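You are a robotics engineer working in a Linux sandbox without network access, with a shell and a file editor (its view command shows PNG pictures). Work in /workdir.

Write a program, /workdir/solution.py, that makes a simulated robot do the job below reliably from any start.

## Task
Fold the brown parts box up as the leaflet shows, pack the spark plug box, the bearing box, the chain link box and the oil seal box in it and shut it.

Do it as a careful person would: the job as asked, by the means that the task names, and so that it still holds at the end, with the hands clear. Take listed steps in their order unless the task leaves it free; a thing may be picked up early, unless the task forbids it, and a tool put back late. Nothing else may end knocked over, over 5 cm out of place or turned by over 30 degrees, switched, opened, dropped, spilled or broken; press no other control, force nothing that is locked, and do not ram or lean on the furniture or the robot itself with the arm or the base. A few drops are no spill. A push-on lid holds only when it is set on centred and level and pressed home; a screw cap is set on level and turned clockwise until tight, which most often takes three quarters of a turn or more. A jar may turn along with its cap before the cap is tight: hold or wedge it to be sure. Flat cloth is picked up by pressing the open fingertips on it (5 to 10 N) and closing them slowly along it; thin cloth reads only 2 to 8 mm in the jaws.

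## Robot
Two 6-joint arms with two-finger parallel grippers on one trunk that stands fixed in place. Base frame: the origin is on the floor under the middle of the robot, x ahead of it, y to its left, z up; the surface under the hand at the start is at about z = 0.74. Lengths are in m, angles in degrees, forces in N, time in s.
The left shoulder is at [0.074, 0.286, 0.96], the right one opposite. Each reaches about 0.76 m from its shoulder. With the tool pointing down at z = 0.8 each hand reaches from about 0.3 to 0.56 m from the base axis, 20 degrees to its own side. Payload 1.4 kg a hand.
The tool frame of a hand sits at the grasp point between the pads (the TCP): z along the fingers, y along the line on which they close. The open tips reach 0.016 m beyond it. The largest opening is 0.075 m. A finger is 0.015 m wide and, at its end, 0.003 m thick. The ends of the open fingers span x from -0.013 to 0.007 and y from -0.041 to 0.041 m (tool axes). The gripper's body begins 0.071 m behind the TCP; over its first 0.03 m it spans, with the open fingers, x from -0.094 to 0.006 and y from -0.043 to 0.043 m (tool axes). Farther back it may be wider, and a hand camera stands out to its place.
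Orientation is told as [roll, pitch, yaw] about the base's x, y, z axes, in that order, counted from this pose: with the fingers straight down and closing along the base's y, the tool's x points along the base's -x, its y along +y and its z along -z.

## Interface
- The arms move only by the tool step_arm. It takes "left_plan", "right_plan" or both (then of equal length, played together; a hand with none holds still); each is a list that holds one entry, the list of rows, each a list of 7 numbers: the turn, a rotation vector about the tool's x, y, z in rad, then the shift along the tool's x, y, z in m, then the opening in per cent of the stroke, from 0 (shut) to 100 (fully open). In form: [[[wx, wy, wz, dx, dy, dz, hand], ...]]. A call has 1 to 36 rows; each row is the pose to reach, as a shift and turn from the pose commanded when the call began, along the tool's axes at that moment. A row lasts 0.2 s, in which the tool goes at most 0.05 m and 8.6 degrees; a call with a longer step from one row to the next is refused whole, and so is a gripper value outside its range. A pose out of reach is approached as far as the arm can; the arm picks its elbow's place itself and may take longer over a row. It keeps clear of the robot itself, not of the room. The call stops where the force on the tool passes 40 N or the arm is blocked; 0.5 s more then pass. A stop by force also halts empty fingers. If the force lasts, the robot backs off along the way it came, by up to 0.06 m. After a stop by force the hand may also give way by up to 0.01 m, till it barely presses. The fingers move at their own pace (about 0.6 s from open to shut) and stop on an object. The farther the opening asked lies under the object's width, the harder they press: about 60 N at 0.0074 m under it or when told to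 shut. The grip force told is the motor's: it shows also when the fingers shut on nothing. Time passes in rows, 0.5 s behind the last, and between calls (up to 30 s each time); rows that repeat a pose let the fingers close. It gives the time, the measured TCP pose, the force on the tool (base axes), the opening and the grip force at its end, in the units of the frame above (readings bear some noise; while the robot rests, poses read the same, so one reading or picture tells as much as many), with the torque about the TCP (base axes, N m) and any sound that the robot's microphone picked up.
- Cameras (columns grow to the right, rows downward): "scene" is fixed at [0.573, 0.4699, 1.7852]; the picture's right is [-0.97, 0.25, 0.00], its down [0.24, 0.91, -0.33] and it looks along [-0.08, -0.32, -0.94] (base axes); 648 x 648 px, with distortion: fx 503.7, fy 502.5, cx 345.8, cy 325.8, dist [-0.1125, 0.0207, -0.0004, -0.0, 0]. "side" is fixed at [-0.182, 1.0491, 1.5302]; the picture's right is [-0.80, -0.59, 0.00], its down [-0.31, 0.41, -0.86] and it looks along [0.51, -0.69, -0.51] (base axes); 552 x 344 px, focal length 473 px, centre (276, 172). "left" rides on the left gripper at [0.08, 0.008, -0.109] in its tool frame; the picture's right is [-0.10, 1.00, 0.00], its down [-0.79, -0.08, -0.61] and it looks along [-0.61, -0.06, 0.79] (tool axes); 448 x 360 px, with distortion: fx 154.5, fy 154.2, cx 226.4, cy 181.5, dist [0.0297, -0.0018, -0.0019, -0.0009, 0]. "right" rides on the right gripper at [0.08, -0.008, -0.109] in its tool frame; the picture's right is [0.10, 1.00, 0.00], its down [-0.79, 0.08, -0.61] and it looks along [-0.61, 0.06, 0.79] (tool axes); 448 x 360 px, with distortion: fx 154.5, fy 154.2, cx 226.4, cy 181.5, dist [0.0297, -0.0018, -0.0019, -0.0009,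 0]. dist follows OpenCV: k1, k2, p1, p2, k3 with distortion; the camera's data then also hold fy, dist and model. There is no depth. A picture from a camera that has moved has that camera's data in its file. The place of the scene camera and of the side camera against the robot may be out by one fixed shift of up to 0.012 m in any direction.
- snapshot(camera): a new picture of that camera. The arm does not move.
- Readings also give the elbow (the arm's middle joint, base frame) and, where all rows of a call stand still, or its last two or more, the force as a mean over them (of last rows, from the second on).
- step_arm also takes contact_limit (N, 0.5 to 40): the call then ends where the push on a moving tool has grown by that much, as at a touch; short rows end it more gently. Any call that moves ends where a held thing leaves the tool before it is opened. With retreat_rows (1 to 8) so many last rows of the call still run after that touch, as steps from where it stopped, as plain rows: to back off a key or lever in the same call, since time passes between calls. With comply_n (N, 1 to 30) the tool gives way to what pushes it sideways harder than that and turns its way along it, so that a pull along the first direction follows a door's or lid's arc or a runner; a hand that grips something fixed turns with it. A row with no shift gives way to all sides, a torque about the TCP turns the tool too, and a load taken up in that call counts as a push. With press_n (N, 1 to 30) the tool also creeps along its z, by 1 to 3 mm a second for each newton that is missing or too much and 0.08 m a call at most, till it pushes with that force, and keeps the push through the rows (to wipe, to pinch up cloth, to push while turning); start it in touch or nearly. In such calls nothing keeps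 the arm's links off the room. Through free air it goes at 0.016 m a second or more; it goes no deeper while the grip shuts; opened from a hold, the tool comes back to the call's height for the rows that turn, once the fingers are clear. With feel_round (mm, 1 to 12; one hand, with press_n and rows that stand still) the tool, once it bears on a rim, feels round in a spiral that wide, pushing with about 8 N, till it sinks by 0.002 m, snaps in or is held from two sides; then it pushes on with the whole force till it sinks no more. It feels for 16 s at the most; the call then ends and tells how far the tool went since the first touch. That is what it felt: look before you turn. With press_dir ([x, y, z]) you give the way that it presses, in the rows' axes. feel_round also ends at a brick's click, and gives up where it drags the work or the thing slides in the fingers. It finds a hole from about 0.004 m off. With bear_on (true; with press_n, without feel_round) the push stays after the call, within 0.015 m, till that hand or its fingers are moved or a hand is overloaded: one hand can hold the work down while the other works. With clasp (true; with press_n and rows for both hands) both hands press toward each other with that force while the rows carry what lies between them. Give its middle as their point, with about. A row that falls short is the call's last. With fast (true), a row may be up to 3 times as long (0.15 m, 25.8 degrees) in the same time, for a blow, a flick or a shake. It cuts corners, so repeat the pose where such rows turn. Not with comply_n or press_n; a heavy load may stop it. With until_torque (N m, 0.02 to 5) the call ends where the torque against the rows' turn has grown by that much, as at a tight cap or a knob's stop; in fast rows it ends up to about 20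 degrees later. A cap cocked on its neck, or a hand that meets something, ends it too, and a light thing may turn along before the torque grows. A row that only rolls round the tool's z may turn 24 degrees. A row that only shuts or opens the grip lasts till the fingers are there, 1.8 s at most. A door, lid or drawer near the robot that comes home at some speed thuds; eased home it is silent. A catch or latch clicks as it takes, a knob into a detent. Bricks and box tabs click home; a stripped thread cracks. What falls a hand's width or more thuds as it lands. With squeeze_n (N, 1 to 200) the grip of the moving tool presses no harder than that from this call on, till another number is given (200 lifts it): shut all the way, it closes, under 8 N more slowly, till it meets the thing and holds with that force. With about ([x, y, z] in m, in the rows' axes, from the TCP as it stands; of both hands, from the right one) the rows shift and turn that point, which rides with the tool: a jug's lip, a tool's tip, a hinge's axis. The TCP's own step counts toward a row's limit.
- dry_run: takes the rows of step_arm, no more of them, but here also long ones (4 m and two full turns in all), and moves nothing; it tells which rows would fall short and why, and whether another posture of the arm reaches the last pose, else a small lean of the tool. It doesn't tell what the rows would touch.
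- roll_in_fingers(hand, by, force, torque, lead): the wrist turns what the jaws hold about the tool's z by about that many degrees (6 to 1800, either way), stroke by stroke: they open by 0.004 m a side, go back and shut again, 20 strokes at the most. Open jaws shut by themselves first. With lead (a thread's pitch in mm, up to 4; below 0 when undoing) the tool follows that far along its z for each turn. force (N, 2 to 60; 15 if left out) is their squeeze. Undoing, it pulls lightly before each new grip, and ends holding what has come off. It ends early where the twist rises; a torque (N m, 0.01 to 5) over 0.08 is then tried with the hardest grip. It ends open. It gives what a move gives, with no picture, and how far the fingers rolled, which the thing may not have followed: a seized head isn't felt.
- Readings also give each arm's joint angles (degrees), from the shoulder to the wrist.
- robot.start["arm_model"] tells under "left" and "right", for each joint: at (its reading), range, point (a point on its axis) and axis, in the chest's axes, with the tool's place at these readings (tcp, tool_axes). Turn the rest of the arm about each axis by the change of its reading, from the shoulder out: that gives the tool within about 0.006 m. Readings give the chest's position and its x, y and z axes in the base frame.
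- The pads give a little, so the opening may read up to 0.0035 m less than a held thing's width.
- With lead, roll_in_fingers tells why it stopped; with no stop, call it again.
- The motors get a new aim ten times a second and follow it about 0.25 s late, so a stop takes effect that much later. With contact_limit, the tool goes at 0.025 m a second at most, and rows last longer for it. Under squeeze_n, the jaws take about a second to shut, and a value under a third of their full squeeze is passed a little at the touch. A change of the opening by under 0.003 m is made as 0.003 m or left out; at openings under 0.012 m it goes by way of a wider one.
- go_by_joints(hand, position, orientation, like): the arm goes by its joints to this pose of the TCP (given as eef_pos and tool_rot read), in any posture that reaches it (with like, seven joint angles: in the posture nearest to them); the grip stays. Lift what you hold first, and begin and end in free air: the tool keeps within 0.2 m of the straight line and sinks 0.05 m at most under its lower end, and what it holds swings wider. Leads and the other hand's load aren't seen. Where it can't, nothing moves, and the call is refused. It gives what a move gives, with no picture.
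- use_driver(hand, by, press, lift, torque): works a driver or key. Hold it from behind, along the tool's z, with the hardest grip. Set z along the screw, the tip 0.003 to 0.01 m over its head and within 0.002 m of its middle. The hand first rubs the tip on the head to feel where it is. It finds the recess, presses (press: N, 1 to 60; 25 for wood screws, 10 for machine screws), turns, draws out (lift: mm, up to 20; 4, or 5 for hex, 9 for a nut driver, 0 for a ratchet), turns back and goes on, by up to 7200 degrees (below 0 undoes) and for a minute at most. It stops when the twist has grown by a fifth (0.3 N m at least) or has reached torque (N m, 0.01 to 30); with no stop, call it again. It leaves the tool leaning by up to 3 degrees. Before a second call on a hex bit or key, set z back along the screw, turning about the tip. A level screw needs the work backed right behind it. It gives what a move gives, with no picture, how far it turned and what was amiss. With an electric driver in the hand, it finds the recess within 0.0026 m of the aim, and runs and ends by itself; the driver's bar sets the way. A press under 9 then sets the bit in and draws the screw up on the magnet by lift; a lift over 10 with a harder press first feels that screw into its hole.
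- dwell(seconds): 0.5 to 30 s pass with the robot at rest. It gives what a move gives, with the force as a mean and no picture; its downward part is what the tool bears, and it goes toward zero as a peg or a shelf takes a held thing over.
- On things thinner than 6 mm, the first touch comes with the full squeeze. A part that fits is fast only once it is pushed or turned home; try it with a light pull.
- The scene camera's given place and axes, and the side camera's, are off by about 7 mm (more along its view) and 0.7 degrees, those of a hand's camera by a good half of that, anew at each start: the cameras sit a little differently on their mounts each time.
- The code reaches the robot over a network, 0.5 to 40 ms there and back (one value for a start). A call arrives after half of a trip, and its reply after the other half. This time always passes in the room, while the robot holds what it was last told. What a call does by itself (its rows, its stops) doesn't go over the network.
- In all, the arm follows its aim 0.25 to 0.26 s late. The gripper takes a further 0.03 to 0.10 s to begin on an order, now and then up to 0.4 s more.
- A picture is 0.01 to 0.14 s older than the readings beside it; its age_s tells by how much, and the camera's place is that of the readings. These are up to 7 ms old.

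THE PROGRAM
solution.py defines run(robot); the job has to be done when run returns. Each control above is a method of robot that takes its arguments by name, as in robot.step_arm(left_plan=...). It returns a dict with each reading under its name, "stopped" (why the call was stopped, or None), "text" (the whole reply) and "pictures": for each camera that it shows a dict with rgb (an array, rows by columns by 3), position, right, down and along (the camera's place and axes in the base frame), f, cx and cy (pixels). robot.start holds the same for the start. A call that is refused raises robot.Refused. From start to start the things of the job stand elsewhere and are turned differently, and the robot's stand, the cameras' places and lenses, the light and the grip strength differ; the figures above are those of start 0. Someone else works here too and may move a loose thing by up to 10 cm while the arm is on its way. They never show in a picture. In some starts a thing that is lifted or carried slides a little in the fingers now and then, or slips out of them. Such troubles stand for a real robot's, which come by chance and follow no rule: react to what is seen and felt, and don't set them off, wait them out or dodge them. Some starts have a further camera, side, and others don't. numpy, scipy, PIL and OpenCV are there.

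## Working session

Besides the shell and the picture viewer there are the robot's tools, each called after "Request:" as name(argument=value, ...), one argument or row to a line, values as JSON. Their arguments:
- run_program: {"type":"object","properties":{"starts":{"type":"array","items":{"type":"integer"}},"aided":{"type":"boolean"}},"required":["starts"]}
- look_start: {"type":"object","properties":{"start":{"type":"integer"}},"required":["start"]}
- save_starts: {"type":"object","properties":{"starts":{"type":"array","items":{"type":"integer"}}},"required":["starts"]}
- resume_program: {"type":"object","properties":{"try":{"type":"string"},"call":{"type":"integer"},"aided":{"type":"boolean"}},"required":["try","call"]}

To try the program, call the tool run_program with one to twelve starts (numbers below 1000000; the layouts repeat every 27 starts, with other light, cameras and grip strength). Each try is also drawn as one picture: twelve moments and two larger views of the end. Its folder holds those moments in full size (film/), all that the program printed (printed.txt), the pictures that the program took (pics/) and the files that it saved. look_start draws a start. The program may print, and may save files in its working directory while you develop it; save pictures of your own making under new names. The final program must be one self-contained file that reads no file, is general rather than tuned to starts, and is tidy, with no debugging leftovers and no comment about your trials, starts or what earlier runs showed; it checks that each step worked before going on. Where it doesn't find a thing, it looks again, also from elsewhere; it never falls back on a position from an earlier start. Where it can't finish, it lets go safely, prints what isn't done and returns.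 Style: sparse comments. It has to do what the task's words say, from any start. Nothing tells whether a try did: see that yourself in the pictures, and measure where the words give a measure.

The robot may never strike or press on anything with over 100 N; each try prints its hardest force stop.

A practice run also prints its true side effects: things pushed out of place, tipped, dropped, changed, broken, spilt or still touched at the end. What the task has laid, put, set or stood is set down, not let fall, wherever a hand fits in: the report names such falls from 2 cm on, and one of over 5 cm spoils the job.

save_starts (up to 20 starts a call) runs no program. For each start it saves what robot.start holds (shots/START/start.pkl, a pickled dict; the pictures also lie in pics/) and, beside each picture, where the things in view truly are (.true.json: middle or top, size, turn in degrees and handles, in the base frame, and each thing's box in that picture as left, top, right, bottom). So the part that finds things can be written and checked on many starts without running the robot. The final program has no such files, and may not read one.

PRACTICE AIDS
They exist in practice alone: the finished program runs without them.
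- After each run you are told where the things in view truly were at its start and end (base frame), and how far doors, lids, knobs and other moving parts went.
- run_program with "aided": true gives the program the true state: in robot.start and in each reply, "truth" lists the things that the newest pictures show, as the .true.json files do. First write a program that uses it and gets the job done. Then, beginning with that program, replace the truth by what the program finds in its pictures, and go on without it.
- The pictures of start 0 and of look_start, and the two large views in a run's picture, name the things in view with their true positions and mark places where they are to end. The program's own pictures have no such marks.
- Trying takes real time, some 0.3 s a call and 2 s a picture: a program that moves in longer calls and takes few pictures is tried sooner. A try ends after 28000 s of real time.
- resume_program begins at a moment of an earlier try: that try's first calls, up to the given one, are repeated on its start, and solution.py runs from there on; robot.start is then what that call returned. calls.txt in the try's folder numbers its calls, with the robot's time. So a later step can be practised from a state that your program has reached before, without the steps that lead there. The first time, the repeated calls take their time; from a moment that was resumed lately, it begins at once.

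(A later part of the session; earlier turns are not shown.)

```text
truly, parts that move: brown parts box right front ear turns from 90 (shut) to 0 (open) degrees: -0 at the start, -76.3 to 160.2 on the way, 89.6 at the end; brown parts box wall top turns from 90 (shut) to 0 (open) degrees: -0 at the start, -0 to 97.8 on the way, 89.5 at the end; brown parts box inner wall turns from 90 (shut) to 0 (open) degrees: -0 at the start, -0 to 109.2 on the way, 89.7 at the end; brown parts box front wall turns from 90 (shut) to 0 (open) degrees: -0 at the start, -0 to 90.6 on the way, 89.4 at the end; brown parts box right side turns from 90 (shut) to 0 (open) degrees: 0 at the start, 0 to 160.4 on the way, 91.5 at the end; brown parts box left front ear turns from 90 (shut) to 0 (open) degrees: -0 at the start, -77.8 to 154.1 on the way, 89.6 at the end; brown parts box right back ear turns from 90 (shut) to 0 (open) degrees: 0 at the start, -76.3 to 161.6 on the way, 89.5 at the end; brown parts box back wall turns from 90 (shut) to 0 (open) degrees: -0 at the start, -31.1 to 90.5 on the way, 87.7 at the end

start 168: the program ran to its end; ended at 998 s after 575 calls; force stops 0; side effects: none; picture: runs/111_start168/film.png
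truly, at the start (base frame, m): brown parts box middle [0.481, 0.172, 0.741], turned -90.0 degrees; spark plug box middle [0.259, -0.231, 0.76], turned -13.0 degrees; brown parts box inside top [0.482, 0.172, 0.743], turned -90.0 degrees; bearing box middle [0.342, -0.249, 0.758], turned -13.0 degrees; chain link box middle [0.285, -0.118, 0.758], turned -13.0 degrees; oil seal box middle [0.368, -0.136, 0.757], turned -13.0 degrees; brown parts box inner wall middle [0.326, 0.173, 0.741], turned to -0.0 degrees (shut 90.0, open 0.0); brown parts box wall top middle [0.355, 0.173, 0.741], turned to -0.0 degrees (shut 90.0, open 0.0); brown parts box right front ear middle [0.383, 0.051, 0.741], turned to -0.0 degrees (shut 90.0, open 0.0); brown parts box front wall middle [0.383, 0.173, 0.741], turned to -0.0 degrees (shut 90.0, open 0.0); order board middle [0.316, -0.184, 0.744], turned -13.0 degrees; brown parts box right side middle [0.48, 0.05, 0.741], turned to 0.0 degrees (shut 90.0, open 0.0); brown parts box left front ear middle [0.384, 0.295, 0.741], turned to -0.0 degrees (shut 90.0, open 0.0); brown parts box left side middle [0.481, 0.294, 0.741], turned to 0.0 degrees (shut 90.0, open 0.0); brown parts box right back ear middle [0.577, 0.05, 0.741], turned to 0.0 degrees (shut 90.0, open 0.0); brown parts box back wall middle [0.578, 0.172, 0.741], turned to -0.0 degrees (shut 90.0, open 0.0)
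truly, at the end (base frame, m): brown parts box middle [0.371, 0.058, 0.741], turned -91.0 degrees; spark plug box middle [0.343, 0.09, 0.754], turned -1.0 degrees; brown parts box inside top [0.372, 0.058, 0.743], turned -91.0 degrees; bearing box middle [0.393, 0.108, 0.752], turned -1.0 degrees; chain link box middle [0.41, 0.052, 0.752], turned -3.0 degrees; brown parts box left front ear middle [0.303, 0.126, 0.767], turned to 89.6 degrees (shut 90.0, open 0.0); order board middle [0.316, -0.184, 0.744], turned -13.0 degrees; brown parts box left side middle [0.372, 0.154, 0.767], turned to 89.7 degrees (shut 90.0, open 0.0); brown parts box left lid wing middle [0.377, 0.148, 0.77], turned to 94.3 degrees (shut 90.0, open 0.0); brown parts box wall top middle [0.302, 0.058, 0.793], turned to 87.7 degrees (shut 90.0, open 0.0); brown parts box front wall middle [0.299, 0.059, 0.767], turned to 89.4 degrees (shut 90.0, open 0.0); brown parts box inner wall middle [0.306, 0.058, 0.768], turned to 91.5 degrees (shut 90.0, open 0.0); brown parts box left back ear middle [0.44, 0.125, 0.767], turned to 89.5 degrees (shut 90.0, open 0.0); brown parts box lid flap middle [0.31, 0.058, 0.765], turned to 84.6 degrees (shut 90.0, open 0.0); brown parts box lid middle [0.378, 0.058, 0.789], turned to 95.1 degrees (shut 90.0, open 0.0); brown parts box back wall middle [0.443, 0.057, 0.767], turned to 87.7 degrees (shut 90.0, open 0.0)
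truly, parts that move: brown parts box inner wall turns from 90 (shut) to 0 (open) degrees: -0 at the start, -0 to 109.5 on the way, 91.5 at the end; brown parts box wall top turns from 90 (shut) to 0 (open) degrees: -0 at the start, -0 to 98 on the way, 87.7 at the end; brown parts box right front ear turns from 90 (shut) to 0 (open) degrees: -0 at the start, -76 to 157.8 on the way, 89.6 at the end; brown parts box front wall turns from 90 (shut) to 0 (open) degrees: -0 at the start, -0 to 90.6 on the way, 89.4 at the end; brown parts box right side turns from 90 (shut) to 0 (open) degrees: 0 at the start, 0 to 160.4 on the way, 90.8 at the end; brown parts box left front ear turns from 90 (shut) to 0 (open) degrees: -0 at the start, -78.2 to 157.4 on the way, 89.6 at the end; brown parts box left side turns from 90 (shut) to 0 (open) degrees: 0 at the start, 0 to 161 on the way, 89.7 at the end; brown parts box right back ear turns from 90 (shut) to 0 (open) degrees: 0 at the start, -76 to 160.7 on the way, 89.5 at the end
shut the lid: the box isn't seen
```

```bash
cd /workdir && cmp solution.py dev/final_111.py && echo same; python dev/ends.py 111; cat dev/ends.py; ls
```

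```text
same
import sys,glob,cv2,json,numpy as np
run=sys.argv[1]; ims=[]
for d in sorted(glob.glob(f'/workdir/runs/{run}_*')):
    fs=sorted(glob.glob(d+'/pics/*_scene.png'))
    for f in (fs[-6],fs[-1]):
        j=json.load(open(f[:-3]+'json')) if glob.glob(f[:-3]+'json') else json.load(open(fs[0][:-3]+'json'))
        v=np.array([.42,.0,.76])-j['position']; z=v@j['along']
        u,w=int(j['cx']+j['f']*(v@j['right'])/z),int(j['cy']+j['f']*(v@j['down'])/z)
        i=cv2.imread(f); i=np.pad(i,((200,200),(200,200),(0,0)))[w+200-115:w+200+115,u+200-140:u+200+140]
        i=cv2.resize(i,None,fx=1.15,fy=1.15,interpolation=cv2.INTER_CUBIC)
        i=(255*(i/max(np.percentile(i,99),60)).clip(0,1)**.8).astype('u1')
        cv2.putText(i,d.split('start')[1],(5,18),0,.6,(0,255,255),2); ims.append(i)
ims+=[ims[0]*0]*(-len(ims)%6)
cv2.imwrite('/tmp/m.png',np.vstack([np.hstack(ims[i:i+6]) for i in range(0,len(ims),6)]))
dev
pics
runs
shots
solution.py
src
start0
```

View /tmp/m.png

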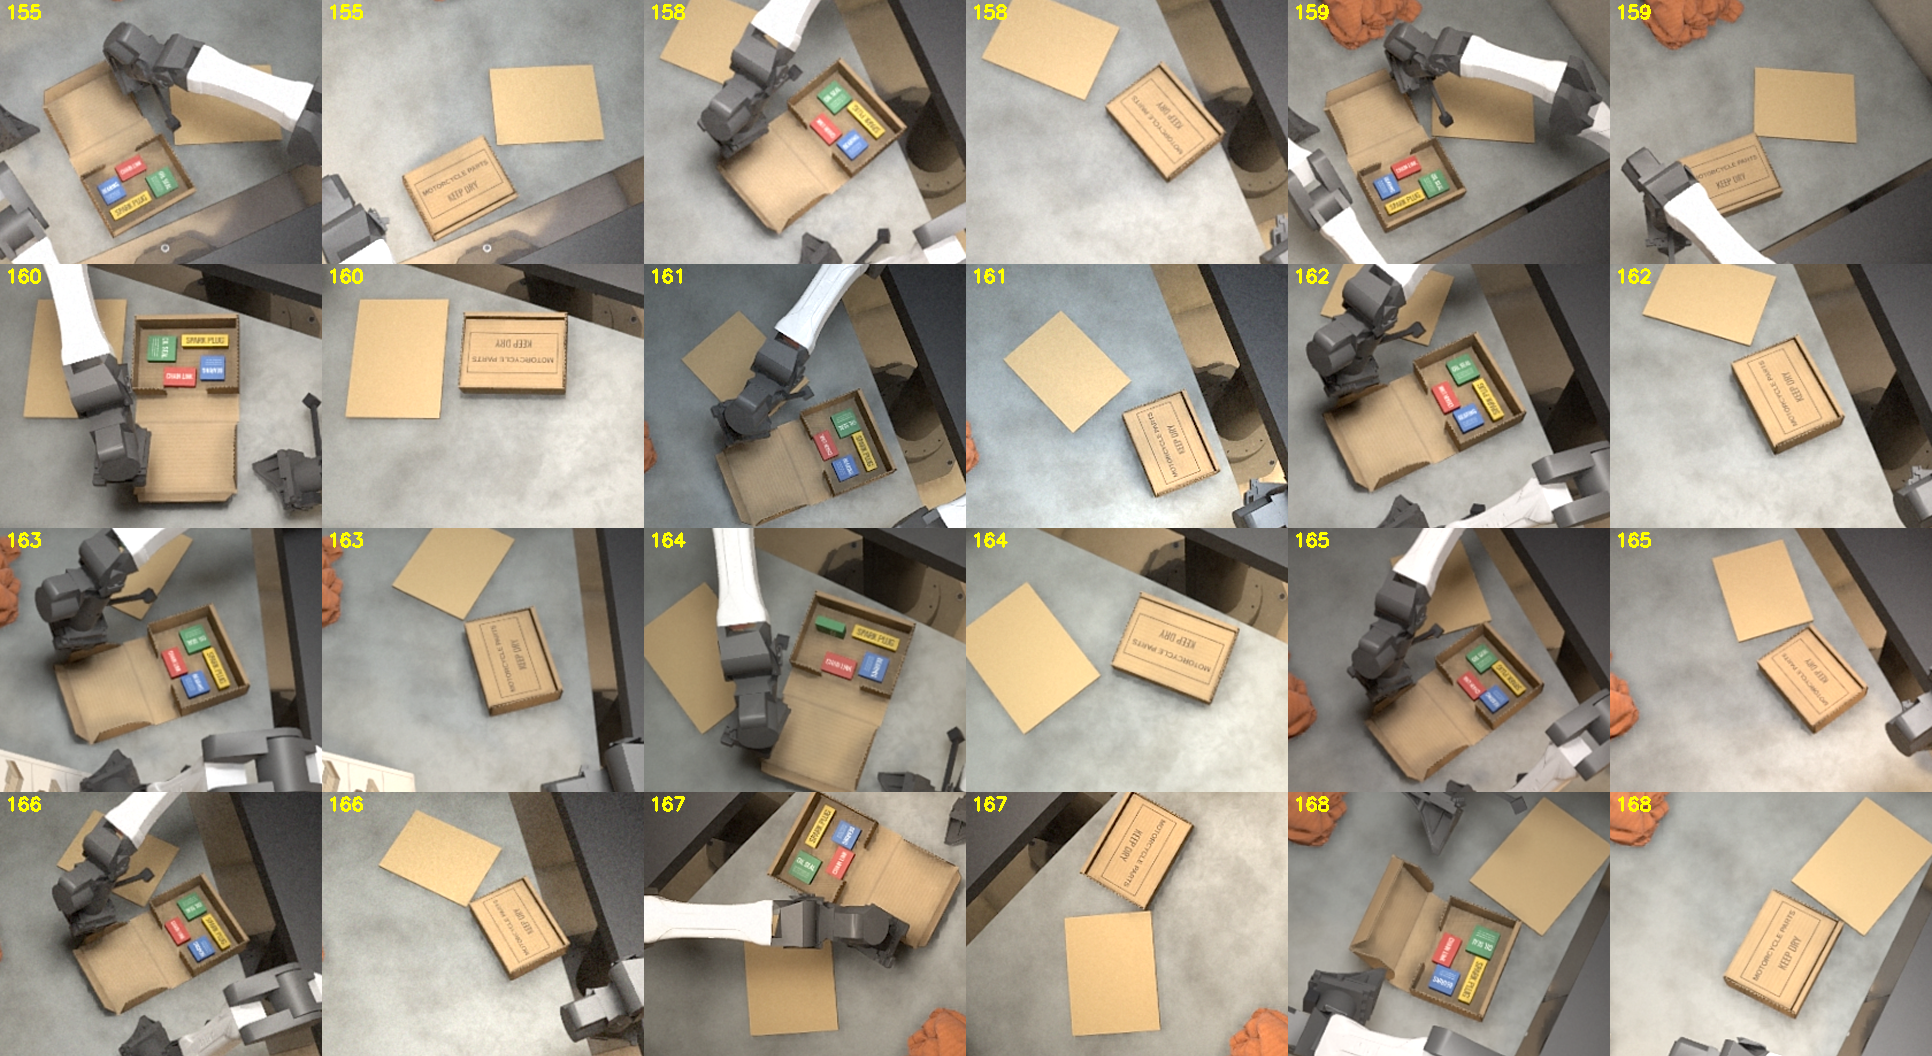

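```bash
cd /workdir && cat src/i_shut.py
```

```text
from h_fold import *  # build: drop

SLOTS = {"bearing box": (-50, 22), "spark plug box": (-33, -32), "chain link box": (10, 41), "oil seal box": (49, -19)}
LID_STATES = [{"back": 88, "lid": 93, "flap": 86}] + [{"back": back, "lid": lid, "flap": 62} for back, lid in ((48, 40), (35, 8), (12, 38))]


def top_face(T, size, share=1):
    return apply(T, [(x, y, size[2]) for x, y in rectangle(*share * size[:2])])


class Packer(Folder):
    def grasp_for(self, T, size):
        """The tool's axes in an item's frame that the arm reaches best, both there and in the box."""
        arm, options = self.arms[RIGHT], []
        for turn in range(0, 360, 90 if size[1] - size[0] < 1 else 180):
            for lean in (20, 10, 0):
                R = rot(Z, turn - 90) @ hand(RIGHT, lean, 0, 90)
                q, miss, off = arm.solve(apply(T, 5 * Z), T[:3, :3] @ R)
                lack = max(0, 8 - self.card_gap(arm.bulk(q, size[0] + 24)[2 * len(FINGER):]))
                options.append((3 * miss + off + lack + abs(lean - 18) * 0.15, R, lean))
        return min(options, key=lambda option: option[0])[1:]

    def pack(self, name):
        s, arm = RIGHT, self.arms[RIGHT]
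        self.place("pack")
        self.park(LEFT)
        if name not in self.items:
            raise Failed(f"the {name} isn't seen")
        for _ in range(4):
            T, size = self.items[name]
            R, lean = self.grasp_for(T, size)
            self.travel(s, Way(apply(T, 65 * Z), T[:3, :3] @ R, opening=min(STROKE, size[0] + 24)))
            self.items[name] = find_item(self.picture(s), name, self.floor, T[:3, 3])
            if not self.items[name]:
                del self.items[name]
                raise Failed(f"the {name} isn't where it was")
            if norm(self.items[name][0][:3, 3] - T[:3, 3]) < 15:
                break
        T, size = self.items.pop(name)
        self.laid.discard(name)
        R, lean = self.grasp_for(T, size)
        self.source = grip = Way(apply(T, 5 * Z), T[:3, :3] @ R, speed=60)
        self.travel(s, grip.moved(60 * Z))
        self.go(s, grip.moved(30 * Z), grip)
        grip.opening = 0
        self.go(s, *[grip] * 6, squeeze_n=12)
        if abs(arm.width - size[0] + 1) > 5:
            raise Failed(f"the {name} isn't in the fingers")

        def slot(up=0):
            return self.way((*SLOTS[name], THICK + 5 + up), hand(s, lean, 0, 90))

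        arm.load = size[1] / 2 + 5
        self.go(s, grip.moved(90 * Z))
        self.travel(s, slot(95))
        self.stay(s)
        if abs(arm.width - size[0] + 1) > 5:
            arm.load = 0
            raise Failed(f"the {name} has left the fingers")
        self.set_down(slot())
        self.laid.add(name)
        self.items[name] = find_item(self.picture(s), name, self.floor, slot().point)
        self.note_packed()

    def set_down(self, way):
        arm = self.arms[RIGHT]

        def at(up, **options):
            return Way(way.point + up * Z, way.R, **options)

        self.go(RIGHT, at(85), at(17), at(0, speed=40), at(0, push=-3 * Z))
        arm.load = 0
        self.go(RIGHT, *[at(0, opening=arm.width + 9)] * 3, at(80, speed=100))
        self.go(RIGHT, at(80, opening=STROKE), squeeze_n=200)

    def note_packed(self):
        """Counts the items as packed that were set down clear of where the wings and the flap come in."""
        for name, item in list(self.items.items()):
            if item and (name in self.laid or self.attempt > 1):
                x, y, _ = apply(inv(self.B), top_face(*item)).T
                if np.abs(x).max() < 87 and -54 < y.min() and y.max() < 68:
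                    self.packed[name] = apply(inv(self.B), top_face(*item, 0.4))
            if not item or name in self.packed:
                del self.items[name]

    def follow(self, side, at, legs, force, most):
        """Pushes along legs of angles, each time as much harder as the tip had lagged behind."""
        for leg in legs:
            self.go(side, *[at(a, force) for a in leg])
            way = at(leg[-1], 1)
            force = np.clip(force + 0.8 * self.arms[side].lacking(way, way.push), 0.1, most)

    def lift_onto(self, side, way):
        """Where the lid lies too low for a finger to get under it, the other hand lifts it by its wing meanwhile."""
        s = -side

        def at(a, opening, up=0, inward=0):
            T = fold({**self.angles, "back": a})
            point, R = apply(T["wing", s], (s * 124, 200, MID)), T["lid"][:3, :3]
            return self.way(point + R @ (-s * inward, 0, up), R @ hand(s, -5, 20), TCP, opening, speed=100)

        if on_card(self.angles, "lid", 0, 205)[2] > 45 or self.angles["wing", s] < 70:
            return
        self.travel(s, at(self.angles["back"], 32, 55))
        self.stay(s)
        first = self.angles["back"]
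        self.go(s, at(first, 32, 35), at(first, 32))
        self.pinch(s, at(first, 0), "wing")
        self.go(s, *[at(a, 0) for a in np.linspace(first, 24, 4)])
        self.go(side, way)
        self.angles["back"] = last = max(first, 13)
        self.go(s, at(last, 0))
        # In leaving, the outer finger leans the wing inward again, or it would land on the side wall.
        self.let_go(s, *[at(last, 30, *by) for by in ((0, 0), (3, 27), (3, 27), (60, 27))])

    def crease(self, name):
        """One hand presses the lid flat while the other bends the flap or a wing over."""
        flap = name == "flap"
        s = LEAD if flap else name[1]

        def at(a, force):
            x, y, R = 124, 205, hand(s, between(a, (30, 120), (42, 25)), 20)
            if flap:
                x, y = 58, between(a, (20, 70), ((295, 288, 301)[self.attempt % 3], 294))
                R = hand(s, between(a, (30, 90), (55, 45)), between(a, (0, 60), (22, 12)))
            return self.pushing({"back": 0, "lid": 0, name: a}, name, s * x, y, R, force, lowest=4)

        def press(a, up=0, push=(0, 0, 0)):
            return self.way(on_card({"back": a}, "lid", 0, 195, -THICK - up), hand(-s, 28, 22), opening=0, push=push, speed=80)

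        self.place(*(("flap", "shut") if flap else ("wing", "flap", "shut")), slack=6)
        outward = s * self.B[:3, 0]
        self.travel(s, at(0, 0).moved((54 if flap else 38) * outward + 20 * Z))
        self.lift_onto(s, at(0, 0))
        self.travel(-s, press(self.angles["back"], 45))
        self.stay(-s, expect=self.now("back"))
        first = self.angles["back"]
        self.go(s, at(0, 0))
        self.go(-s, press(first, 10), *map(press, np.linspace(first, 0, 5)), press(0, push=-15 * Z))
        if flap:
            self.follow(s, at, [(20, 35), (45, 60)], 6, 11)
            self.go(-s, press(0, push=(0, 6, -15)))
            self.follow(s, at, [(70, 80, 90), (100,), (112,), (120,) * 6], 8, 11)
        else:
            self.follow(s, at, [(40, 50, 60), (70, 85, 100), (115, 130, 145), (160, 170, 176)], 5, 14)
            self.go(s, *[at(176, 14)] * 2)
        ways = [at(a, 0) for a in (range(100, 50, -15) if flap else range(161, 80, -15))]
        self.go(s, *ways, ways[-1].moved(40 * outward + 30 * Z))
        self.go(-s, press(0), press(0, 70))
        self.look(s, expect={name: 60 if flap else 95, "back": 3})

    def ajar(self):
        return 180 - self.angles["back"] - self.angles["lid"]

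    def on_lid(self, ajar, force, along=0, reach=45, gap=0, speed=60):
        way = self.pushing({"back": 87, "lid": 93 - ajar}, "lid", LEAD * 25, 122.7 + reach, hand(LEAD, 38), force, gap, speed)
        way.push = way.push + along * self.B[:3, 1]
        return way

    def check_wings(self):
        self.look(*BOTH, expect={"back": 90, "lid": 60})
        if not 15 < self.ajar() < 43:
            raise Failed("the wings haven't gone in")

    def bring_over(self):
        """Swings the lid over until its wings are in, while the other hand holds the box down by a wall."""
        s, wall, Rw = LEAD, vec(HELP * 83, -45, 49), hand(HELP, 55, 10)

        def at(a, force, gap=0):
            R, back = hand(s, between(a, (90, 152, 175), (55, 38, 15)), between(a, (10, 80), (15, 0))), min(a - bent, 90)
            # A lid that has been bent before would curl up if it were pushed near its end.
            y = between(a, (35, 80, 135, 152), (180, 180, 180, 213) if bent > 15 else (208, 240, 240, 213))
            return self.pushing({"back": back, "lid": a - back}, "lid", s * between(a, (60, 90), (78, 15 - bent / 2)), y, R, force, gap, 80)

        self.place("shut", slack=4 + 15 * self.attempt)
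        if self.attempt:
            self.press_in("wing", (126, 200), (56, 15), 125)
            self.look(*BOTH, expect=self.now("back", "lid"))
        bent, outward = max(0, self.angles["lid"]), s * self.B[:3, 0]
        behind = at(max(180 - self.ajar(), 13), 0, 4 + bent / 4)
        self.travel(s, behind.moved(45 * outward + 5 * Z))
        self.lift_onto(s, behind)
        self.travel(HELP, self.way(wall + (HELP * 10, 0, 30), Rw, opening=0))
        self.stay(HELP, expect=self.now("back"))
        first = 180 - self.ajar()
        self.go(HELP, self.way(wall + 5 * Z, Rw, speed=60), self.way(wall, Rw, push=-26 * Z))
        self.go(s, at(first, 0, 4 + bent / 4), *[at(a, between(a, (80, 100), (1.5, 2))) for a in np.arange(first, 135, 10)])
        self.spoil("over")  # build: drop
        self.follow(s, at, [(138, 145), (152,)], 2.5, 8)
        self.check_wings()
        self.go(s, *[self.on_lid(30, 150 / r, 80 / r, r) for r in (75, 60, 45)], self.on_lid(30, 3.5))
        self.go(HELP, *[self.way(wall + by, Rw) for by in (0, (HELP * 18, -3, 12), (HELP * 50, -15, 23))])
        self.check_wings()

    def tuck(self, inside):
        """Carries the flap's edge in over the front wall with a finger, and lowers the lid onto it."""
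        R, ajar = hand(HELP, 35, 20, 90), self.ajar()

        def edge(a, force=0, off=0):
            _, y, z = on_card({"back": 87, "lid": 93 - ajar, "flap": a}, "flap", 0, 301)
            return self.way((0, min(y - off, inside), max(z - 6, 62)), R, push=(0, force, -0.2 * force), speed=60)

        def holding(z, force):
            return self.way((0, inside, z), R, push=force * Y, speed=40)

        bends = np.linspace(np.clip(self.angles["flap"], 40, 65), ajar + 78, 5)
        self.travel(HELP, edge(bends[0], off=24))
        self.move({LEAD: [self.on_lid(30, 3.5 + 0.6 * k, -0.4 * k) for k in range(5)], HELP: [edge(a, 1.2 * k) for k, a in enumerate(bends)]})
        self.spoil("tuck")  # build: drop
        force = 4.5
        for ajar, press, z in ((28, 6, 66), (25, 8, 61)):
            self.move({LEAD: [self.on_lid(ajar, press, -2, speed=20)], HELP: [holding(z, force)]})
            force = np.clip(force + 0.8 * self.arms[HELP].lacking(holding(z, 0), self.B[:3, 1]), 2, 10)
        self.note("held")  # build: drop
        self.move({LEAD: [self.on_lid(a, press, -2, speed=20) for a, press in ((25, 8), (19, 14), (13, 17))],
                   HELP: [holding(z, force) for z in (61, 59, 58)]})
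        self.note("down")  # build: drop
        self.move({LEAD: [self.on_lid(13, 12)] * 3, HELP: [self.way(p, R) for p in ((0, inside - 4, 62), (0, -95, 70), (HELP * 10, -105, 105))]})
        self.locate([self.picture(s) for s in (None, *BOTH)],
                    *[{"back": 88, "lid": lid, "flap": flap} for lid, flap in ((81, 95), (71, 95), (82, 50))])

    def shut(self):
        self.creased = True
        if self.ajar() > 20:
            self.bring_over()
            for inside in (-51, -48, -45):
                self.tuck(inside)
                if self.ajar() < 16 and self.angles["flap"] > 72:
                    break
                self.go(LEAD, self.on_lid(30, 3.5))
                self.angles["flap"] = 56.0
                self.check_wings()
            else:
                raise Failed("the flap hasn't gone in")
        else:
            self.travel(LEAD, self.on_lid(self.ajar(), 0, gap=40))
            self.stay(LEAD)
        self.note("alone")  # build: drop
        self.follow(LEAD, lambda a, force: self.on_lid(a, force, speed=30), [(7,), (2,), (2, 2)], 9, 22)
        self.note("pressed")  # build: drop
        self.go(LEAD, self.on_lid(0, 0), self.on_lid(0, 0, gap=15), *[self.on_lid(0, 0, reach=115, gap=gap) for gap in (30, 0)],
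                *[self.on_lid(0, 6 + 3 * self.attempt, reach=115)] * 4)
        self.note("home")  # build: drop
        self.back_off(LEAD, 70)
        self.park(*BOTH)
        self.inspect(*LID_STATES)
        if self.ajar() > 6:
            raise Failed("the lid has sprung up")
```

```bash
cd /workdir && cat src/e_table.py; ls runs | tail -14; cat runs/111_*164/printed.txt; cat runs/111_*162/printed.txt; wc -l src/*
```

```text
from d_eye import *  # build: drop

BOARD, BOARD_THICK = (180, 240), 9
LEAFLET, LEAFLET_LEAN = (305, 428), 30
ITEMS = {"bearing box": (46, 46, 18), "spark plug box": (23, 88, 22),
         "chain link box": (36, 60, 18), "oil seal box": (50, 54, 17)}
HUES = {"bearing box": (-0.33, 0.4), "spark plug box": (0.18, -0.9), "chain link box": (0.88, -0.13),
        "oil seal box": (-0.42, -0.36), "rag": (0.72, -0.5), "card": (0.19, -0.31), "dim card": (0.33, -0.52),
        "dark card": (0.48, -0.8), "grey": (0, -0.03)}
PALEST = {"bearing box": 0.5, "oil seal box": 0.6, "chain link box": 0.65}


def rectangle(a, b):
    return [(-a / 2, -b / 2), (a / 2, -b / 2), (a / 2, b / 2), (-a / 2, b / 2)]


def find_card(picture, B, angles, span, turn):
    """Searches round B for the card's outline against the table."""
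    edges = Edges(picture, frames_of(B, angles), masked=False)
    pick = np.flatnonzero(edges.free)
    pick = pick[::max(1, len(pick) // 70)]
    local = apply(inv(B), edges.points[pick]), edges.out[pick] @ B[:3, :3], edges.along[pick] @ B[:3, :3]
    return picture.search(picture.warmth, *local, place_of(B), span, turn)


def find_board(picture):
    points, outward = along_outline(rectangle(*BOARD), 15)
    return picture.search(picture.warmth, points + 7 * Z, outward, cross(outward, Z), (450, -230, 0), (200, 240), 90)


def find_leaflet(picture):
    """Leaves the top edge out, which a cupboard may hide."""
    points, outward = along_outline(rectangle(*LEAFLET), 20)
    points, outward = points[points[:, 0] < 100], outward[points[:, 0] < 100]
    paper, R = cv2.morphologyEx(np.log(picture.rgb[..., 1] + 10) / 0.2, cv2.MORPH_CLOSE, np.ones((5, 5))), rot(Y, LEAFLET_LEAN - 90)
    return picture.search(paper, (points + (LEAFLET[0] / 2, 0, 0)) @ R.T, outward @ R.T, cross(outward, Z) @ R.T,
                          (650, 560, 0), (190, 230), 42)


def find_table_edge(picture):
    """The farthest line across the whole view at which the table may end toward the robot."""
    xs = np.arange(160, 350, 3.0)
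    grid = np.dstack([*np.meshgrid(xs, np.arange(-350, 650, 10.0)), np.full((100, len(xs)), TABLE)])
    pixels = picture.project(grid)
    tones = picture.at(picture.tones, pixels)
    steps = cv2.dilate(norm(tones[:, 3:] - tones[:, :-3]), np.ones((1, 3)))
    strength = np.ma.median(np.ma.masked_where(picture.at(picture.robot, pixels)[:, 3:] < 1e5, steps), 0).filled(0)
    return xs[3:][strength >= min(1.2, 0.7 * strength.max())].max() - 8


def hues(picture):
    logs = np.log(picture.rgb + 10)
    return logs[..., [0, 2]] - logs[..., 1:2]


def colour_cast(picture, B):
    """How far the flat blank's hue in a picture lies off that of card."""
    pixels = picture.project(apply(B, [(x, y, THICK) for x in range(-80, 81, 10) for y in range(-160, 240, 10)]))
    return np.median(picture.at(hues(picture), pixels[picture.at(picture.robot, pixels) > 1e5]), 0) - HUES["card"]


def likeness(picture, name):
    """For each pixel, from -1 to 1, how much more it has a thing's colour than any other."""
    hue = hues(picture) - picture.cast
    colours = {key: vec(*colour) for key, colour in HUES.items()}
    own = colours.pop(name)
    nearest = own * (hue @ own / (own @ own)).clip(PALEST.get(name, 1), 1.5)[..., None]
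    other = np.min([norm(hue - colour) for colour in colours.values()], 0)
    return ((other - norm(hue - nearest)) / 0.12).clip(-0.7, 1) * (picture.robot > 1e5)


def patches(like):
    """The outlines of the patches of a colour, the largest first."""
    mask = cv2.morphologyEx((cv2.GaussianBlur(like, (0, 0), 1.2) > 0.25).astype("u1"), cv2.MORPH_CLOSE, np.ones((3, 3)))
    contours = cv2.findContours(mask, cv2.RETR_EXTERNAL, cv2.CHAIN_APPROX_NONE)[0]
    return [c[:, 0] for c in sorted(contours, key=cv2.contourArea, reverse=True)[:8]]


def find_rag(picture):
    """A sphere round the rag, if there is one."""
    redness = (hues(picture) - picture.cast)[..., 0] * (picture.robot > 1e5)
    for patch in patches(redness - 0.27)[:1]:
        (x, y), radius = cv2.minEnclosingCircle(picture.on_plane(patch, TABLE + 20)[:, :2].astype("f4"))
        if 60 < radius < 220:
            return vec(x, y, TABLE, 0.9 * radius)
    return vec(0, 0, 0, 0)


def find_item(picture, name, floor, near=None):
    """The pose and the extents (short, long, high) of a small box that lies on whatever has the height floor(x, y)."""
    like, (a, b, c), found = likeness(picture, name), ITEMS[name], []
    for patch in patches(like):
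        middle = (patch.min(0) + patch.max(0)) // 2
        x, y, z = picture.on_plane(middle, TABLE + 20)[0]
        scale = picture.focal[0] / norm(picture.T[:3, 3] - (x, y, z))
        area = cv2.contourArea(cv2.convexHull(patch)) / scale ** 2
        if not (0.25 * a * c < area < 8 * a * b and 150 < x < 850 and abs(y) < 650) or (near is not None and norm(near[:2] - (x, y)) > 130):
            continue
        low = (middle - 1.3 * b * scale).astype(int).clip(0)
        window = like[low[1]:middle[1] + int(1.3 * b * scale), low[0]:middle[0] + int(1.3 * b * scale)]
        for size, likely in (((a, b, c), 1), ((c, b, a), 0.7), ((c, a, b), 0.6))[:3 if scale > 0.55 else 1]:
            shape = corners((-size[0] / 2, -size[1] / 2, 0), (size[0] / 2, size[1] / 2, size[2]))

            def cover(u):
                hull = cv2.convexHull((16 * (picture.project(apply(flat_pose(*u, floor(x, y)), shape)) - low)).astype("i4"))
                return cv2.fillConvexPoly(np.zeros(window.shape, "u1"), hull, 255, cv2.LINE_AA, 4)

            def misfit(u):
                return -(cover(u) * window).sum() / 255

            start = min((vec(x, y, yaw) for yaw in range(0, 180, 15)), key=misfit)
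            for step in (8, 3):
                simplex = start + np.vstack([np.zeros(3), np.diag([step, step, 2 * step])])
                start = minimize(misfit, start, method="Nelder-Mead", options={"initial_simplex": simplex, "xatol": 0.4, "fatol": 9}).x
            inside = cover(start)
            ring = cv2.dilate(inside, np.ones((3, 3)), iterations=max(2, int(8 * scale))) - inside
            contrast = np.average(window.clip(0), weights=inside + 1e-9) - np.average(window.clip(0), weights=ring + 1e-9)
            if contrast > 0.35:
                found.append((likely * misfit(start) / scale ** 2, flat_pose(*start, floor(x, y)), vec(*size)))
    return min(found, key=lambda f: f[0])[1:] if found else None
109_start151
110_start151
111_start155
111_start158
111_start159
111_start160
111_start161
111_start162
111_start163
111_start164
111_start165
111_start166
111_start167
111_start168
pack the oil seal box: the oil seal box isn't in the fingers
pack the chain link box: the arm stopped: stopped in row 4 (right hand): the force on the tool passed its limit at 41 N (the readings are from after the stop); the commanded pose is now the measured one
      0 src/__pycache__
    116 src/a_geom.py
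     68 src/b_card.py
    308 src/c_arm.py
    273 src/d_eye.py
    120 src/e_table.py
    256 src/f_bench.py
    192 src/g_place.py
    229 src/h_fold.py
    248 src/i_shut.py
    111 src/j_run.py
   1921 totalwc: src/__pycache__: Is a directory
```

```bash
cd /workdir && cat src/j_run.py; cat src/f_bench.py
```

```text
from i_shut import *  # build: drop

SIDE_NAMES = {LEFT: "left", RIGHT: "right"}
LOOKOUTS = [(55, 0, 150, 8), (135, -20, 140, 15), (150, -50, 170, 10)]


class Job(Packer):
    sighted = calibrated = seated = raised = creased = False

    def __init__(self, robot):
        super().__init__(robot)
        self.tries = Counter()

    def first_sight(self):
        self.park(*BOTH)
        picture = self.picture()
        self.find_blank(picture)
        self.fit_scene(picture, self.B)
        self.calibrate(VIEWS[:3])
        self.sighted = True

    def prepare(self):
        self.place("side", "front ear", "front", slack=6)
        self.calibrate(VIEWS)
        self.calibrated = True

    def steps(self):
        """Each step of the job: its name, whether it is done, how it may leave the hinges if it fails, and how it is done."""
        def bend(what, name, least, action, *also):
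            side = "" if name in SWING else SIDE_NAMES[name[1]] + " "
            return f"fold the {side}{what}", self.creased or self.angles[name] > least, [self.now(*also, name)], action, name

        return [("find the blank", self.sighted, [{}], self.first_sight),
                ("lay the blank ready", self.calibrated, [{}], self.prepare),
                *[bend("side", ("side", s), 72, self.fold_side) for s in (LEAD, HELP)],
                *[bend("front ear", ("front ear", s), 74, self.fold_ear) for s in BOTH],
                ("lock the front wall", self.clicks > 1, [self.now("front", "inner"), {"front": 52, "inner": 52}], self.roll_front),
                ("press the front wall home", self.seated, [{}], self.seat_front),
                *[bend("back ear", ("back ear", s), 74, self.fold_ear) for s in BOTH],
                ("raise the back wall", self.raised, [self.now("back")], self.raise_back),
                *[(f"pack the {name}", name in self.packed, [{}], self.pack, name) for name in SLOTS],
                *[bend("wing", ("wing", s), 82, self.crease, "back") for s in (LEAD, HELP)],
                bend("flap", "flap", 60 - 4 * self.tries["fold the flap"], self.crease, "back"),
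                ("shut the lid", self.ajar() <= 6, LID_STATES, self.shut)]

    def inspect(self, *guesses):
        """Looks at the box with the arms out of the way, and then with each hand from above or aside."""
        picture = self.picture()
        picture.showing = sum(bool(find_item(picture, name, self.floor)) for name in self.packed)
        pictures = self.locate([picture], *guesses, span=(170, 60))
        for s in BOTH if self.sighted else ():
            ways = [self.way((s * x, y, z), hand(s, out, 5, 80), opening=STROKE) for x, y, z, out in LOOKOUTS]
            for way in [way for way in ways if self.free(s, way)][:1]:
                self.travel(s, way)
                pictures.append(self.picture(s))
                self.park(s)
        return self.locate(pictures, self.now(*guesses[0]), *guesses)

    def withdraw(self, side):
        """Puts back what the hand carries, lets go and draws back."""
        arm = self.arms[side]
        if arm.load:
            self.travel(side, self.source.moved(90 * Z))
            self.set_down(self.source)
        arm.load = 0
        if arm.tip()[2] < TABLE + 160:
            way = arm.relaxed(arm.width + 14 if arm.width > arm.opening + 1.5 else None)
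            self.go(side, way, way, way.backed(45), way.backed(45).moved(45 * Z))
        self.go(side, arm.relaxed(), squeeze_n=200)

    def clear_hands(self):
        with suppress(Failed):
            self.move({s: [arm.relaxed()] for s, arm in self.arms.items()})
        for action, side in itertools.product((self.withdraw, self.park), (RIGHT, LEFT)):
            with suppress(Failed):
                action(side)

    def recover(self, guesses):
        for _ in range(3):
            self.clear_hands()
            with suppress(Failed):
                for s in BOTH:
                    self.jump(s, self.arms[s].goal)
                self.survey(self.inspect(*guesses)[0])
                return self.note_packed()

    def work(self):
        """Does the first step that isn't done until all are; gives the names of those left undone."""
        while True:
            left = [step for step in self.steps() if not step[1]]
            if self.ajar() <= 6:
                return []
            if self.tries[left[0][0]] == 5:
                return [step[0] for step in left]
            name, _, guesses, action, *arguments = left[0]
            self.attempt = self.tries[name]
            self.tries[name] += 1
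            self.begin(name)  # build: drop
            try:
                action(*arguments)
            except Failed as trouble:
                print(f"{name}: {trouble}")
                self.recover(guesses)


def run(robot):
    job = Job(robot)
    undone = job.work()
    job.clear_hands()
    if undone:
        print("Not done:", "; ".join(undone))
from e_table import *  # build: drop

BOTH = (LEFT, RIGHT)
AHEAD = rot(Z, -90)
SWING = {"side": (0, 120), "front ear": (-50, 130), "back ear": (-50, 130), "front": (0, 96),
         "inner": (-4, 95), "back": (0, 96), "lid": (-10, 96), "wing": (-6, 130), "flap": (-6, 110)}
VIEWS = [(30, 20, 120, 10, 10, 0), (0, 20, 110, 30, 10, 80), (20, 40, 100, 40, 25, 0), (40, 70, 80, 5, 30, 0),
         (10, 110, 80, 25, 20, 30), (0, -10, 80, 8, 0, 70), (30, 0, 80, 30, 10, -25), (40, 215, 70, 45, 22, 0)]


def hand(side, out=0, back=0, turn=0):
    """Fingers down, the hand leaning out to its own side and back toward the robot, its camera turned outward."""
    return facing((-side * np.tan(np.radians(out)), np.tan(np.radians(back)), -1), rot(Z, side * turn) @ -Y)


def outside(*distances):
    d = np.stack(np.broadcast_arrays(*distances), -1)
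    return norm(d.clip(0)) + d.max(-1).clip(None, 0)


def block_gap(T, size, points):
    x, y, z = np.moveaxis(apply(inv(T), points), -1, 0)
    return outside(np.abs(x) - size[0] / 2, np.abs(y) - size[1] / 2, np.where(z > size[2], z - size[2], -99))


def apart(A, B):
    """How far the box's walls lie apart in two of its poses."""
    return norm(A[:2, 3] - B[:2, 3]) + 2 * abs(wrap(yaw_of(A) - yaw_of(B)))


def belied(picture, B, angles):
    """How many of the packed things show where the card would cover them, or the other way round."""
    eye, count, unexplained = picture.T[:3, 3], 0, picture.showing - 1
    for top, like in picture.contents:
        points = apply(B, top)
        covered = first_hit(frames_of(B, angles), eye, points)[1] < norm(points - eye)
        count += (np.where(covered, 1, -1) * picture.at(like, picture.project(points)) > 0.25).all()
        unexplained -= not covered.all()
    return count + max(0, unexplained)


def merits(pictures, B, angles):
    return vec(*[Edges(picture, frames_of(B, angles)).merit() - 25 * belied(picture, B, angles) for picture in pictures])


def scan(pictures, B, angles, name, tied=0):
    """The angles with one hinge as the pictures bear it out best; the back wall may be tied to turn against it."""
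    def turned(a):
        return {**angles, "back": np.clip(angles["back"] - tied * (a - angles[name]), -3, 96), name: a}

    def best(trials):
        return max(trials, key=lambda a: merits(pictures, B, turned(a)).sum() - min(1.5, abs(a - angles[name]) / 12))

    coarse = best([angles[name], *range(*SWING[name if name in SWING else name[0]], 5)])
    return turned(best(coarse + np.arange(-3, 4, 1.5)))


def fit_box(pictures, B, angles, unsure, loose):
    """The box's pose and angles from a rough pose; the unsure hinges are searched all through their swing."""
    for picture in pictures:
        picture.correct(np.zeros(6))
    B, _ = align(pictures[:1], B, angles, (2, 5), reaches=(5, 3, 2))
    for picture in pictures[1:]:
        align([picture], B, angles, reaches=(6, 3))
        near, change = merits([picture], B, angles), picture.change
        picture.correct(np.zeros(6))
        align([picture], B, angles, reaches=(20, 12, 6, 3))
        if merits([picture], B, angles) < near:
            picture.correct(change)
    B, angles = align(pictures, B, angles, (1, 2), dict.fromkeys(loose, 2), (4, 2))
    for name in unsure * min(2, len(unsure)):
        angles = scan(pictures, B, angles, name)
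        if name == "lid":
            angles = scan(pictures, B, angles, name, tied=0.72)
    B, angles = align(pictures, B, angles, (1, 2), dict.fromkeys(unsure, 1.5), (3, 2))
    return merits(pictures, B, angles).clip(0).sum(), B, angles


class Bench(Rig):
    """What is known of the table: the box's pose B and its hinges' angles, and the things round it."""

    def __init__(self, robot):
        super().__init__(robot)
        self.angles = {name: 0.0 for name in HINGES if name != "top"}
        self.fixed, self.laid, self.packed = set(), set(), {}
        data = robot.start["pictures"]["scene"]
        self.scene, self.casts = camera_pose(data), {}
        picture = self.picture(data=data)
        self.find_blank(picture)
        self.survey(picture)

    def find_blank(self, picture):
        self.B, _ = find_card(picture, flat_pose(450, 150, 0), self.angles, (200, 280), 180)

    def way(self, point, R, tip=TIP, opening=None, push=(0, 0, 0), speed=150):
        """A way given in the box frame."""
        turn = self.B[:3, :3]
        return Way(apply(self.B, point), turn @ R, tip, opening, turn @ vec(*push), speed)

    def go(self, side, *ways, **options):
        self.move({side: ways}, **options)

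    def here(self, side, tip=TIP):
        return apply(inv(self.B), self.arms[side].tip(tip))

    def park(self, *sides, farther=0):
        for s in sides:
            way = Way((240 - farther / 3, -s * (350 + farther), 950), AHEAD @ hand(s, 0, 0, 20))
            if norm(self.arms[s].tip() - way.point) > 25:
                self.travel(s, way)

    def picture(self, side=None, data=None):
        """A picture from one hand's camera or else the scene camera, with the robot masked."""
        own = self.arms.get(side)
        camera = own.name if own else "scene"
        data = data or self.call("snapshot", camera=camera)["pictures"][camera]
        picture = Picture(data, own.now @ own.mount, (1.5, 3), own.tip()) if own else Picture(data, self.scene, (0.02, 0.5))
        picture.cast = self.casts.get(side, 0)
        for arm in self.arms.values():
            if arm is not own:
                picture.hide_spheres(arm.bulk(arm.q, arm.width))
        if own:
            for part in (finger_points(own.width, (-1,)), finger_points(own.width, (1,)), corners((-94, -60, -105), (6, 60, -68))):
                picture.hide_hull(apply(own.now, part))
        else:
            picture.contents = [(top, cv2.dilate(likeness(picture, name), np.ones((5, 5)))) for name, top in self.packed.items()]
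        return picture

    def now(self, *names):
        return {name: self.angles[name] for name in names}

    def look(self, *sides, expect=None):
        return self.locate([self.picture(side) for side in (None, *sides)], expect or {})

    def locate(self, pictures, *guesses, span=(120, 40)):
        """Finds the box anew; a guess holds likely angles of the hinges that have moved."""
        fits = []
        for guess in guesses:
            angles, unsure = {**self.angles, **guess}, list(guess)
            loose = [name for name, angle in angles.items() if angle and name not in self.fixed]
            own = [fit_box(pictures, self.B, angles, unsure, loose)]
            for shape in [own[0][2], angles][:1 + bool(guess)]:
                found, _ = find_card(pictures[0], self.B, shape, *span)
                if min(apart(found, fit[1]) for fit in own) > 7:
                    own.append(fit_box(pictures, found, angles, unsure, loose))
            fits += own
        merit, B, angles = max(fits, key=lambda fit: fit[0])
        if merit < 12:
            raise Failed("the box isn't seen")
        self.B, self.angles = B, angles
        return pictures

    def survey(self, picture):
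        """Finds the things round the box in a scene picture."""
        self.edge, self.rag = find_table_edge(picture), find_rag(picture)
        self.leaflet, _ = find_leaflet(picture)
        seen = picture.robot.copy()
        for name, T in fold(self.angles).items():
            picture.hide_hull(apply(self.B @ T, [(x, y, 0) for x, y in PANELS[name][3]]))
        self.board, _ = find_board(picture)
        picture.robot = seen
        found = {name: find_item(picture, name, self.floor) for name in ITEMS if name not in self.packed}
        self.items = {name: item for name, item in found.items() if item}

    def floor(self, x, y):
        point = vec(x, y, TABLE)
        if block_gap(self.board, (*BOARD, BOARD_THICK), point) < 0:
            return TABLE + BOARD_THICK
        return TABLE + THICK * (beyond(PANELS["bottom"][3], apply(inv(self.B), point)) < 0)

    def clearance(self, points):
        x, y, z = np.moveaxis(apply(inv(self.leaflet), points), -1, 0)
        gaps = [outside(z * sin(LEAFLET_LEAN) - x * cos(LEAFLET_LEAN), np.abs(y) - LEAFLET[1] / 2, z - LEAFLET[0]),
                norm(points - self.rag[:3]) - self.rag[3], block_gap(self.board, (*BOARD, BOARD_THICK), points)]
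        return np.min(gaps + [block_gap(T, size, points) for T, size in self.items.values() if T[2, 3] != TABLE + THICK], 0)

    def card_gap(self, spheres):
        return min(slab_gap(spheres, self.B @ T, PANELS[name][3], 0, THICK) for name, T in fold(self.angles).items())

    def room(self, spheres):
        return min(super().room(spheres), (self.clearance(spheres[:, :3]) - spheres[:, 3]).min(), self.card_gap(spheres))

    def free(self, side, way):
        q, miss, _ = self.arms[side].solve(way.point, way.R)
        return miss < 3 and self.room(self.arms[side].bulk(q, STROKE)) > 20

    def sight(self, side):
        """The hand camera's picture of the blank with its true pose fitted, if the blank shows well in it."""
        picture = self.picture(side)
        picture.shift_by(self.B @ inv(find_card(picture, self.B, self.angles, 60, 12)[0]))
        picture.slack = (8, 40)
        align([picture], self.B, self.angles, reaches=(14, 9, 5, 3, 2))
        clear = Edges(picture, frames_of(self.B, self.angles)).find(2)
        return picture if len(clear) > 80 and clear.mean() > 0.42 else None

    def fit_arms(self, sights, seen):
        """Fits the joints' offsets and the blank's place to sights (side, joint angles, camera pose in the box frame).

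        Gives how many sights of each side agree with the fit.
        """
        def misses(u):
            self.B, rows = flat_pose(*u[:3]), [(u[:3] - place_of(seen)) / (20, 20, 2)]
            for s, own in zip(BOTH, u[3:].reshape(2, 9)):
                self.arms[s].offset, self.arms[s].shift = own[:6], own[6:]
                rows.append(own / np.repeat((3, 12), (6, 3)))
            for s, q, camera in sights:
                arm = self.arms[s]
                E = inv(pose(None, arm.shift) @ arm.fk(q + arm.offset) @ arm.mount) @ self.B @ camera
                E = arm.mount @ E @ inv(arm.mount)
                rows += [1.2 * rotvec(E[:3, :3]), 0.7 * (apply(E, TIP) - TIP)]
            return np.concatenate(rows)

        u = np.r_[self.B[:2, 3], yaw_of(seen) + wrap(yaw_of(self.B) - yaw_of(seen)),
                  *[np.r_[self.arms[s].offset, self.arms[s].shift] for s in BOTH]]
        left = misses(least_squares(misses, u, loss="soft_l1", f_scale=1.5, max_nfev=12).x)[len(u):].reshape(-1, 6)
        return Counter(sight[0] for sight, miss in zip(sights, norm(left)) if miss < 4.5)

    def fit_scene(self, picture, B):
        """Fits the scene camera's pose to the flat blank, which truly lies at B."""
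        picture.believed, picture.slack = camera_pose(picture.data), (0.7, 15)
        picture.shift_by(B @ inv(self.B))
        align([picture], B, self.angles, reaches=(8, 5, 3, 2, 2))
        self.scene, self.B = picture.T, B
        self.casts[None] = picture.cast = colour_cast(picture, B)
        self.survey(picture)

    def calibrate(self, views):
        """Measures how the hands and the scene camera truly lie, by looking at the flat blank."""
        self.park(*BOTH)
        self.look()
        seen, sights, agreed = self.B, [], Counter()
        before = [(arm, arm.offset, arm.shift) for arm in self.arms.values()]
        for s in BOTH:
            arm, shots = self.arms[s], []
            for x, y, z, *posture in views:
                middle = np.minimum(self.B[:3, 3], (470, 170 - s * 60, TABLE))
                way = Way(np.minimum(middle + AHEAD @ (s * x, y, z), (635, 999, 999)), AHEAD @ hand(s, *posture), opening=STROKE)
                if not self.free(s, way):
                    continue
                self.travel(s, way)
                picture = self.sight(s)
                if picture:
                    shots.append((picture.data, arm.width))
                    self.casts[s] = colour_cast(picture, self.B)
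                    sights.append((s, arm.q, inv(self.B) @ picture.T))
                    if len(shots) in (1, 3, 6):
                        arm.mount = fit_mount(arm.told_mount, shots)
                    agreed = self.fit_arms(sights, seen)
            self.park(s)
        fitted, self.B = self.B, seen
        picture, = self.look()
        if apart(self.B, seen) > 4 or min(agreed[s] for s in BOTH) < (len(views) + 1) // 2:
            for arm, offset, shift in before:
                arm.offset, arm.shift = offset, shift
            raise Failed("the blank wasn't seen well, or has moved")
        self.fit_scene(picture, fitted)
```

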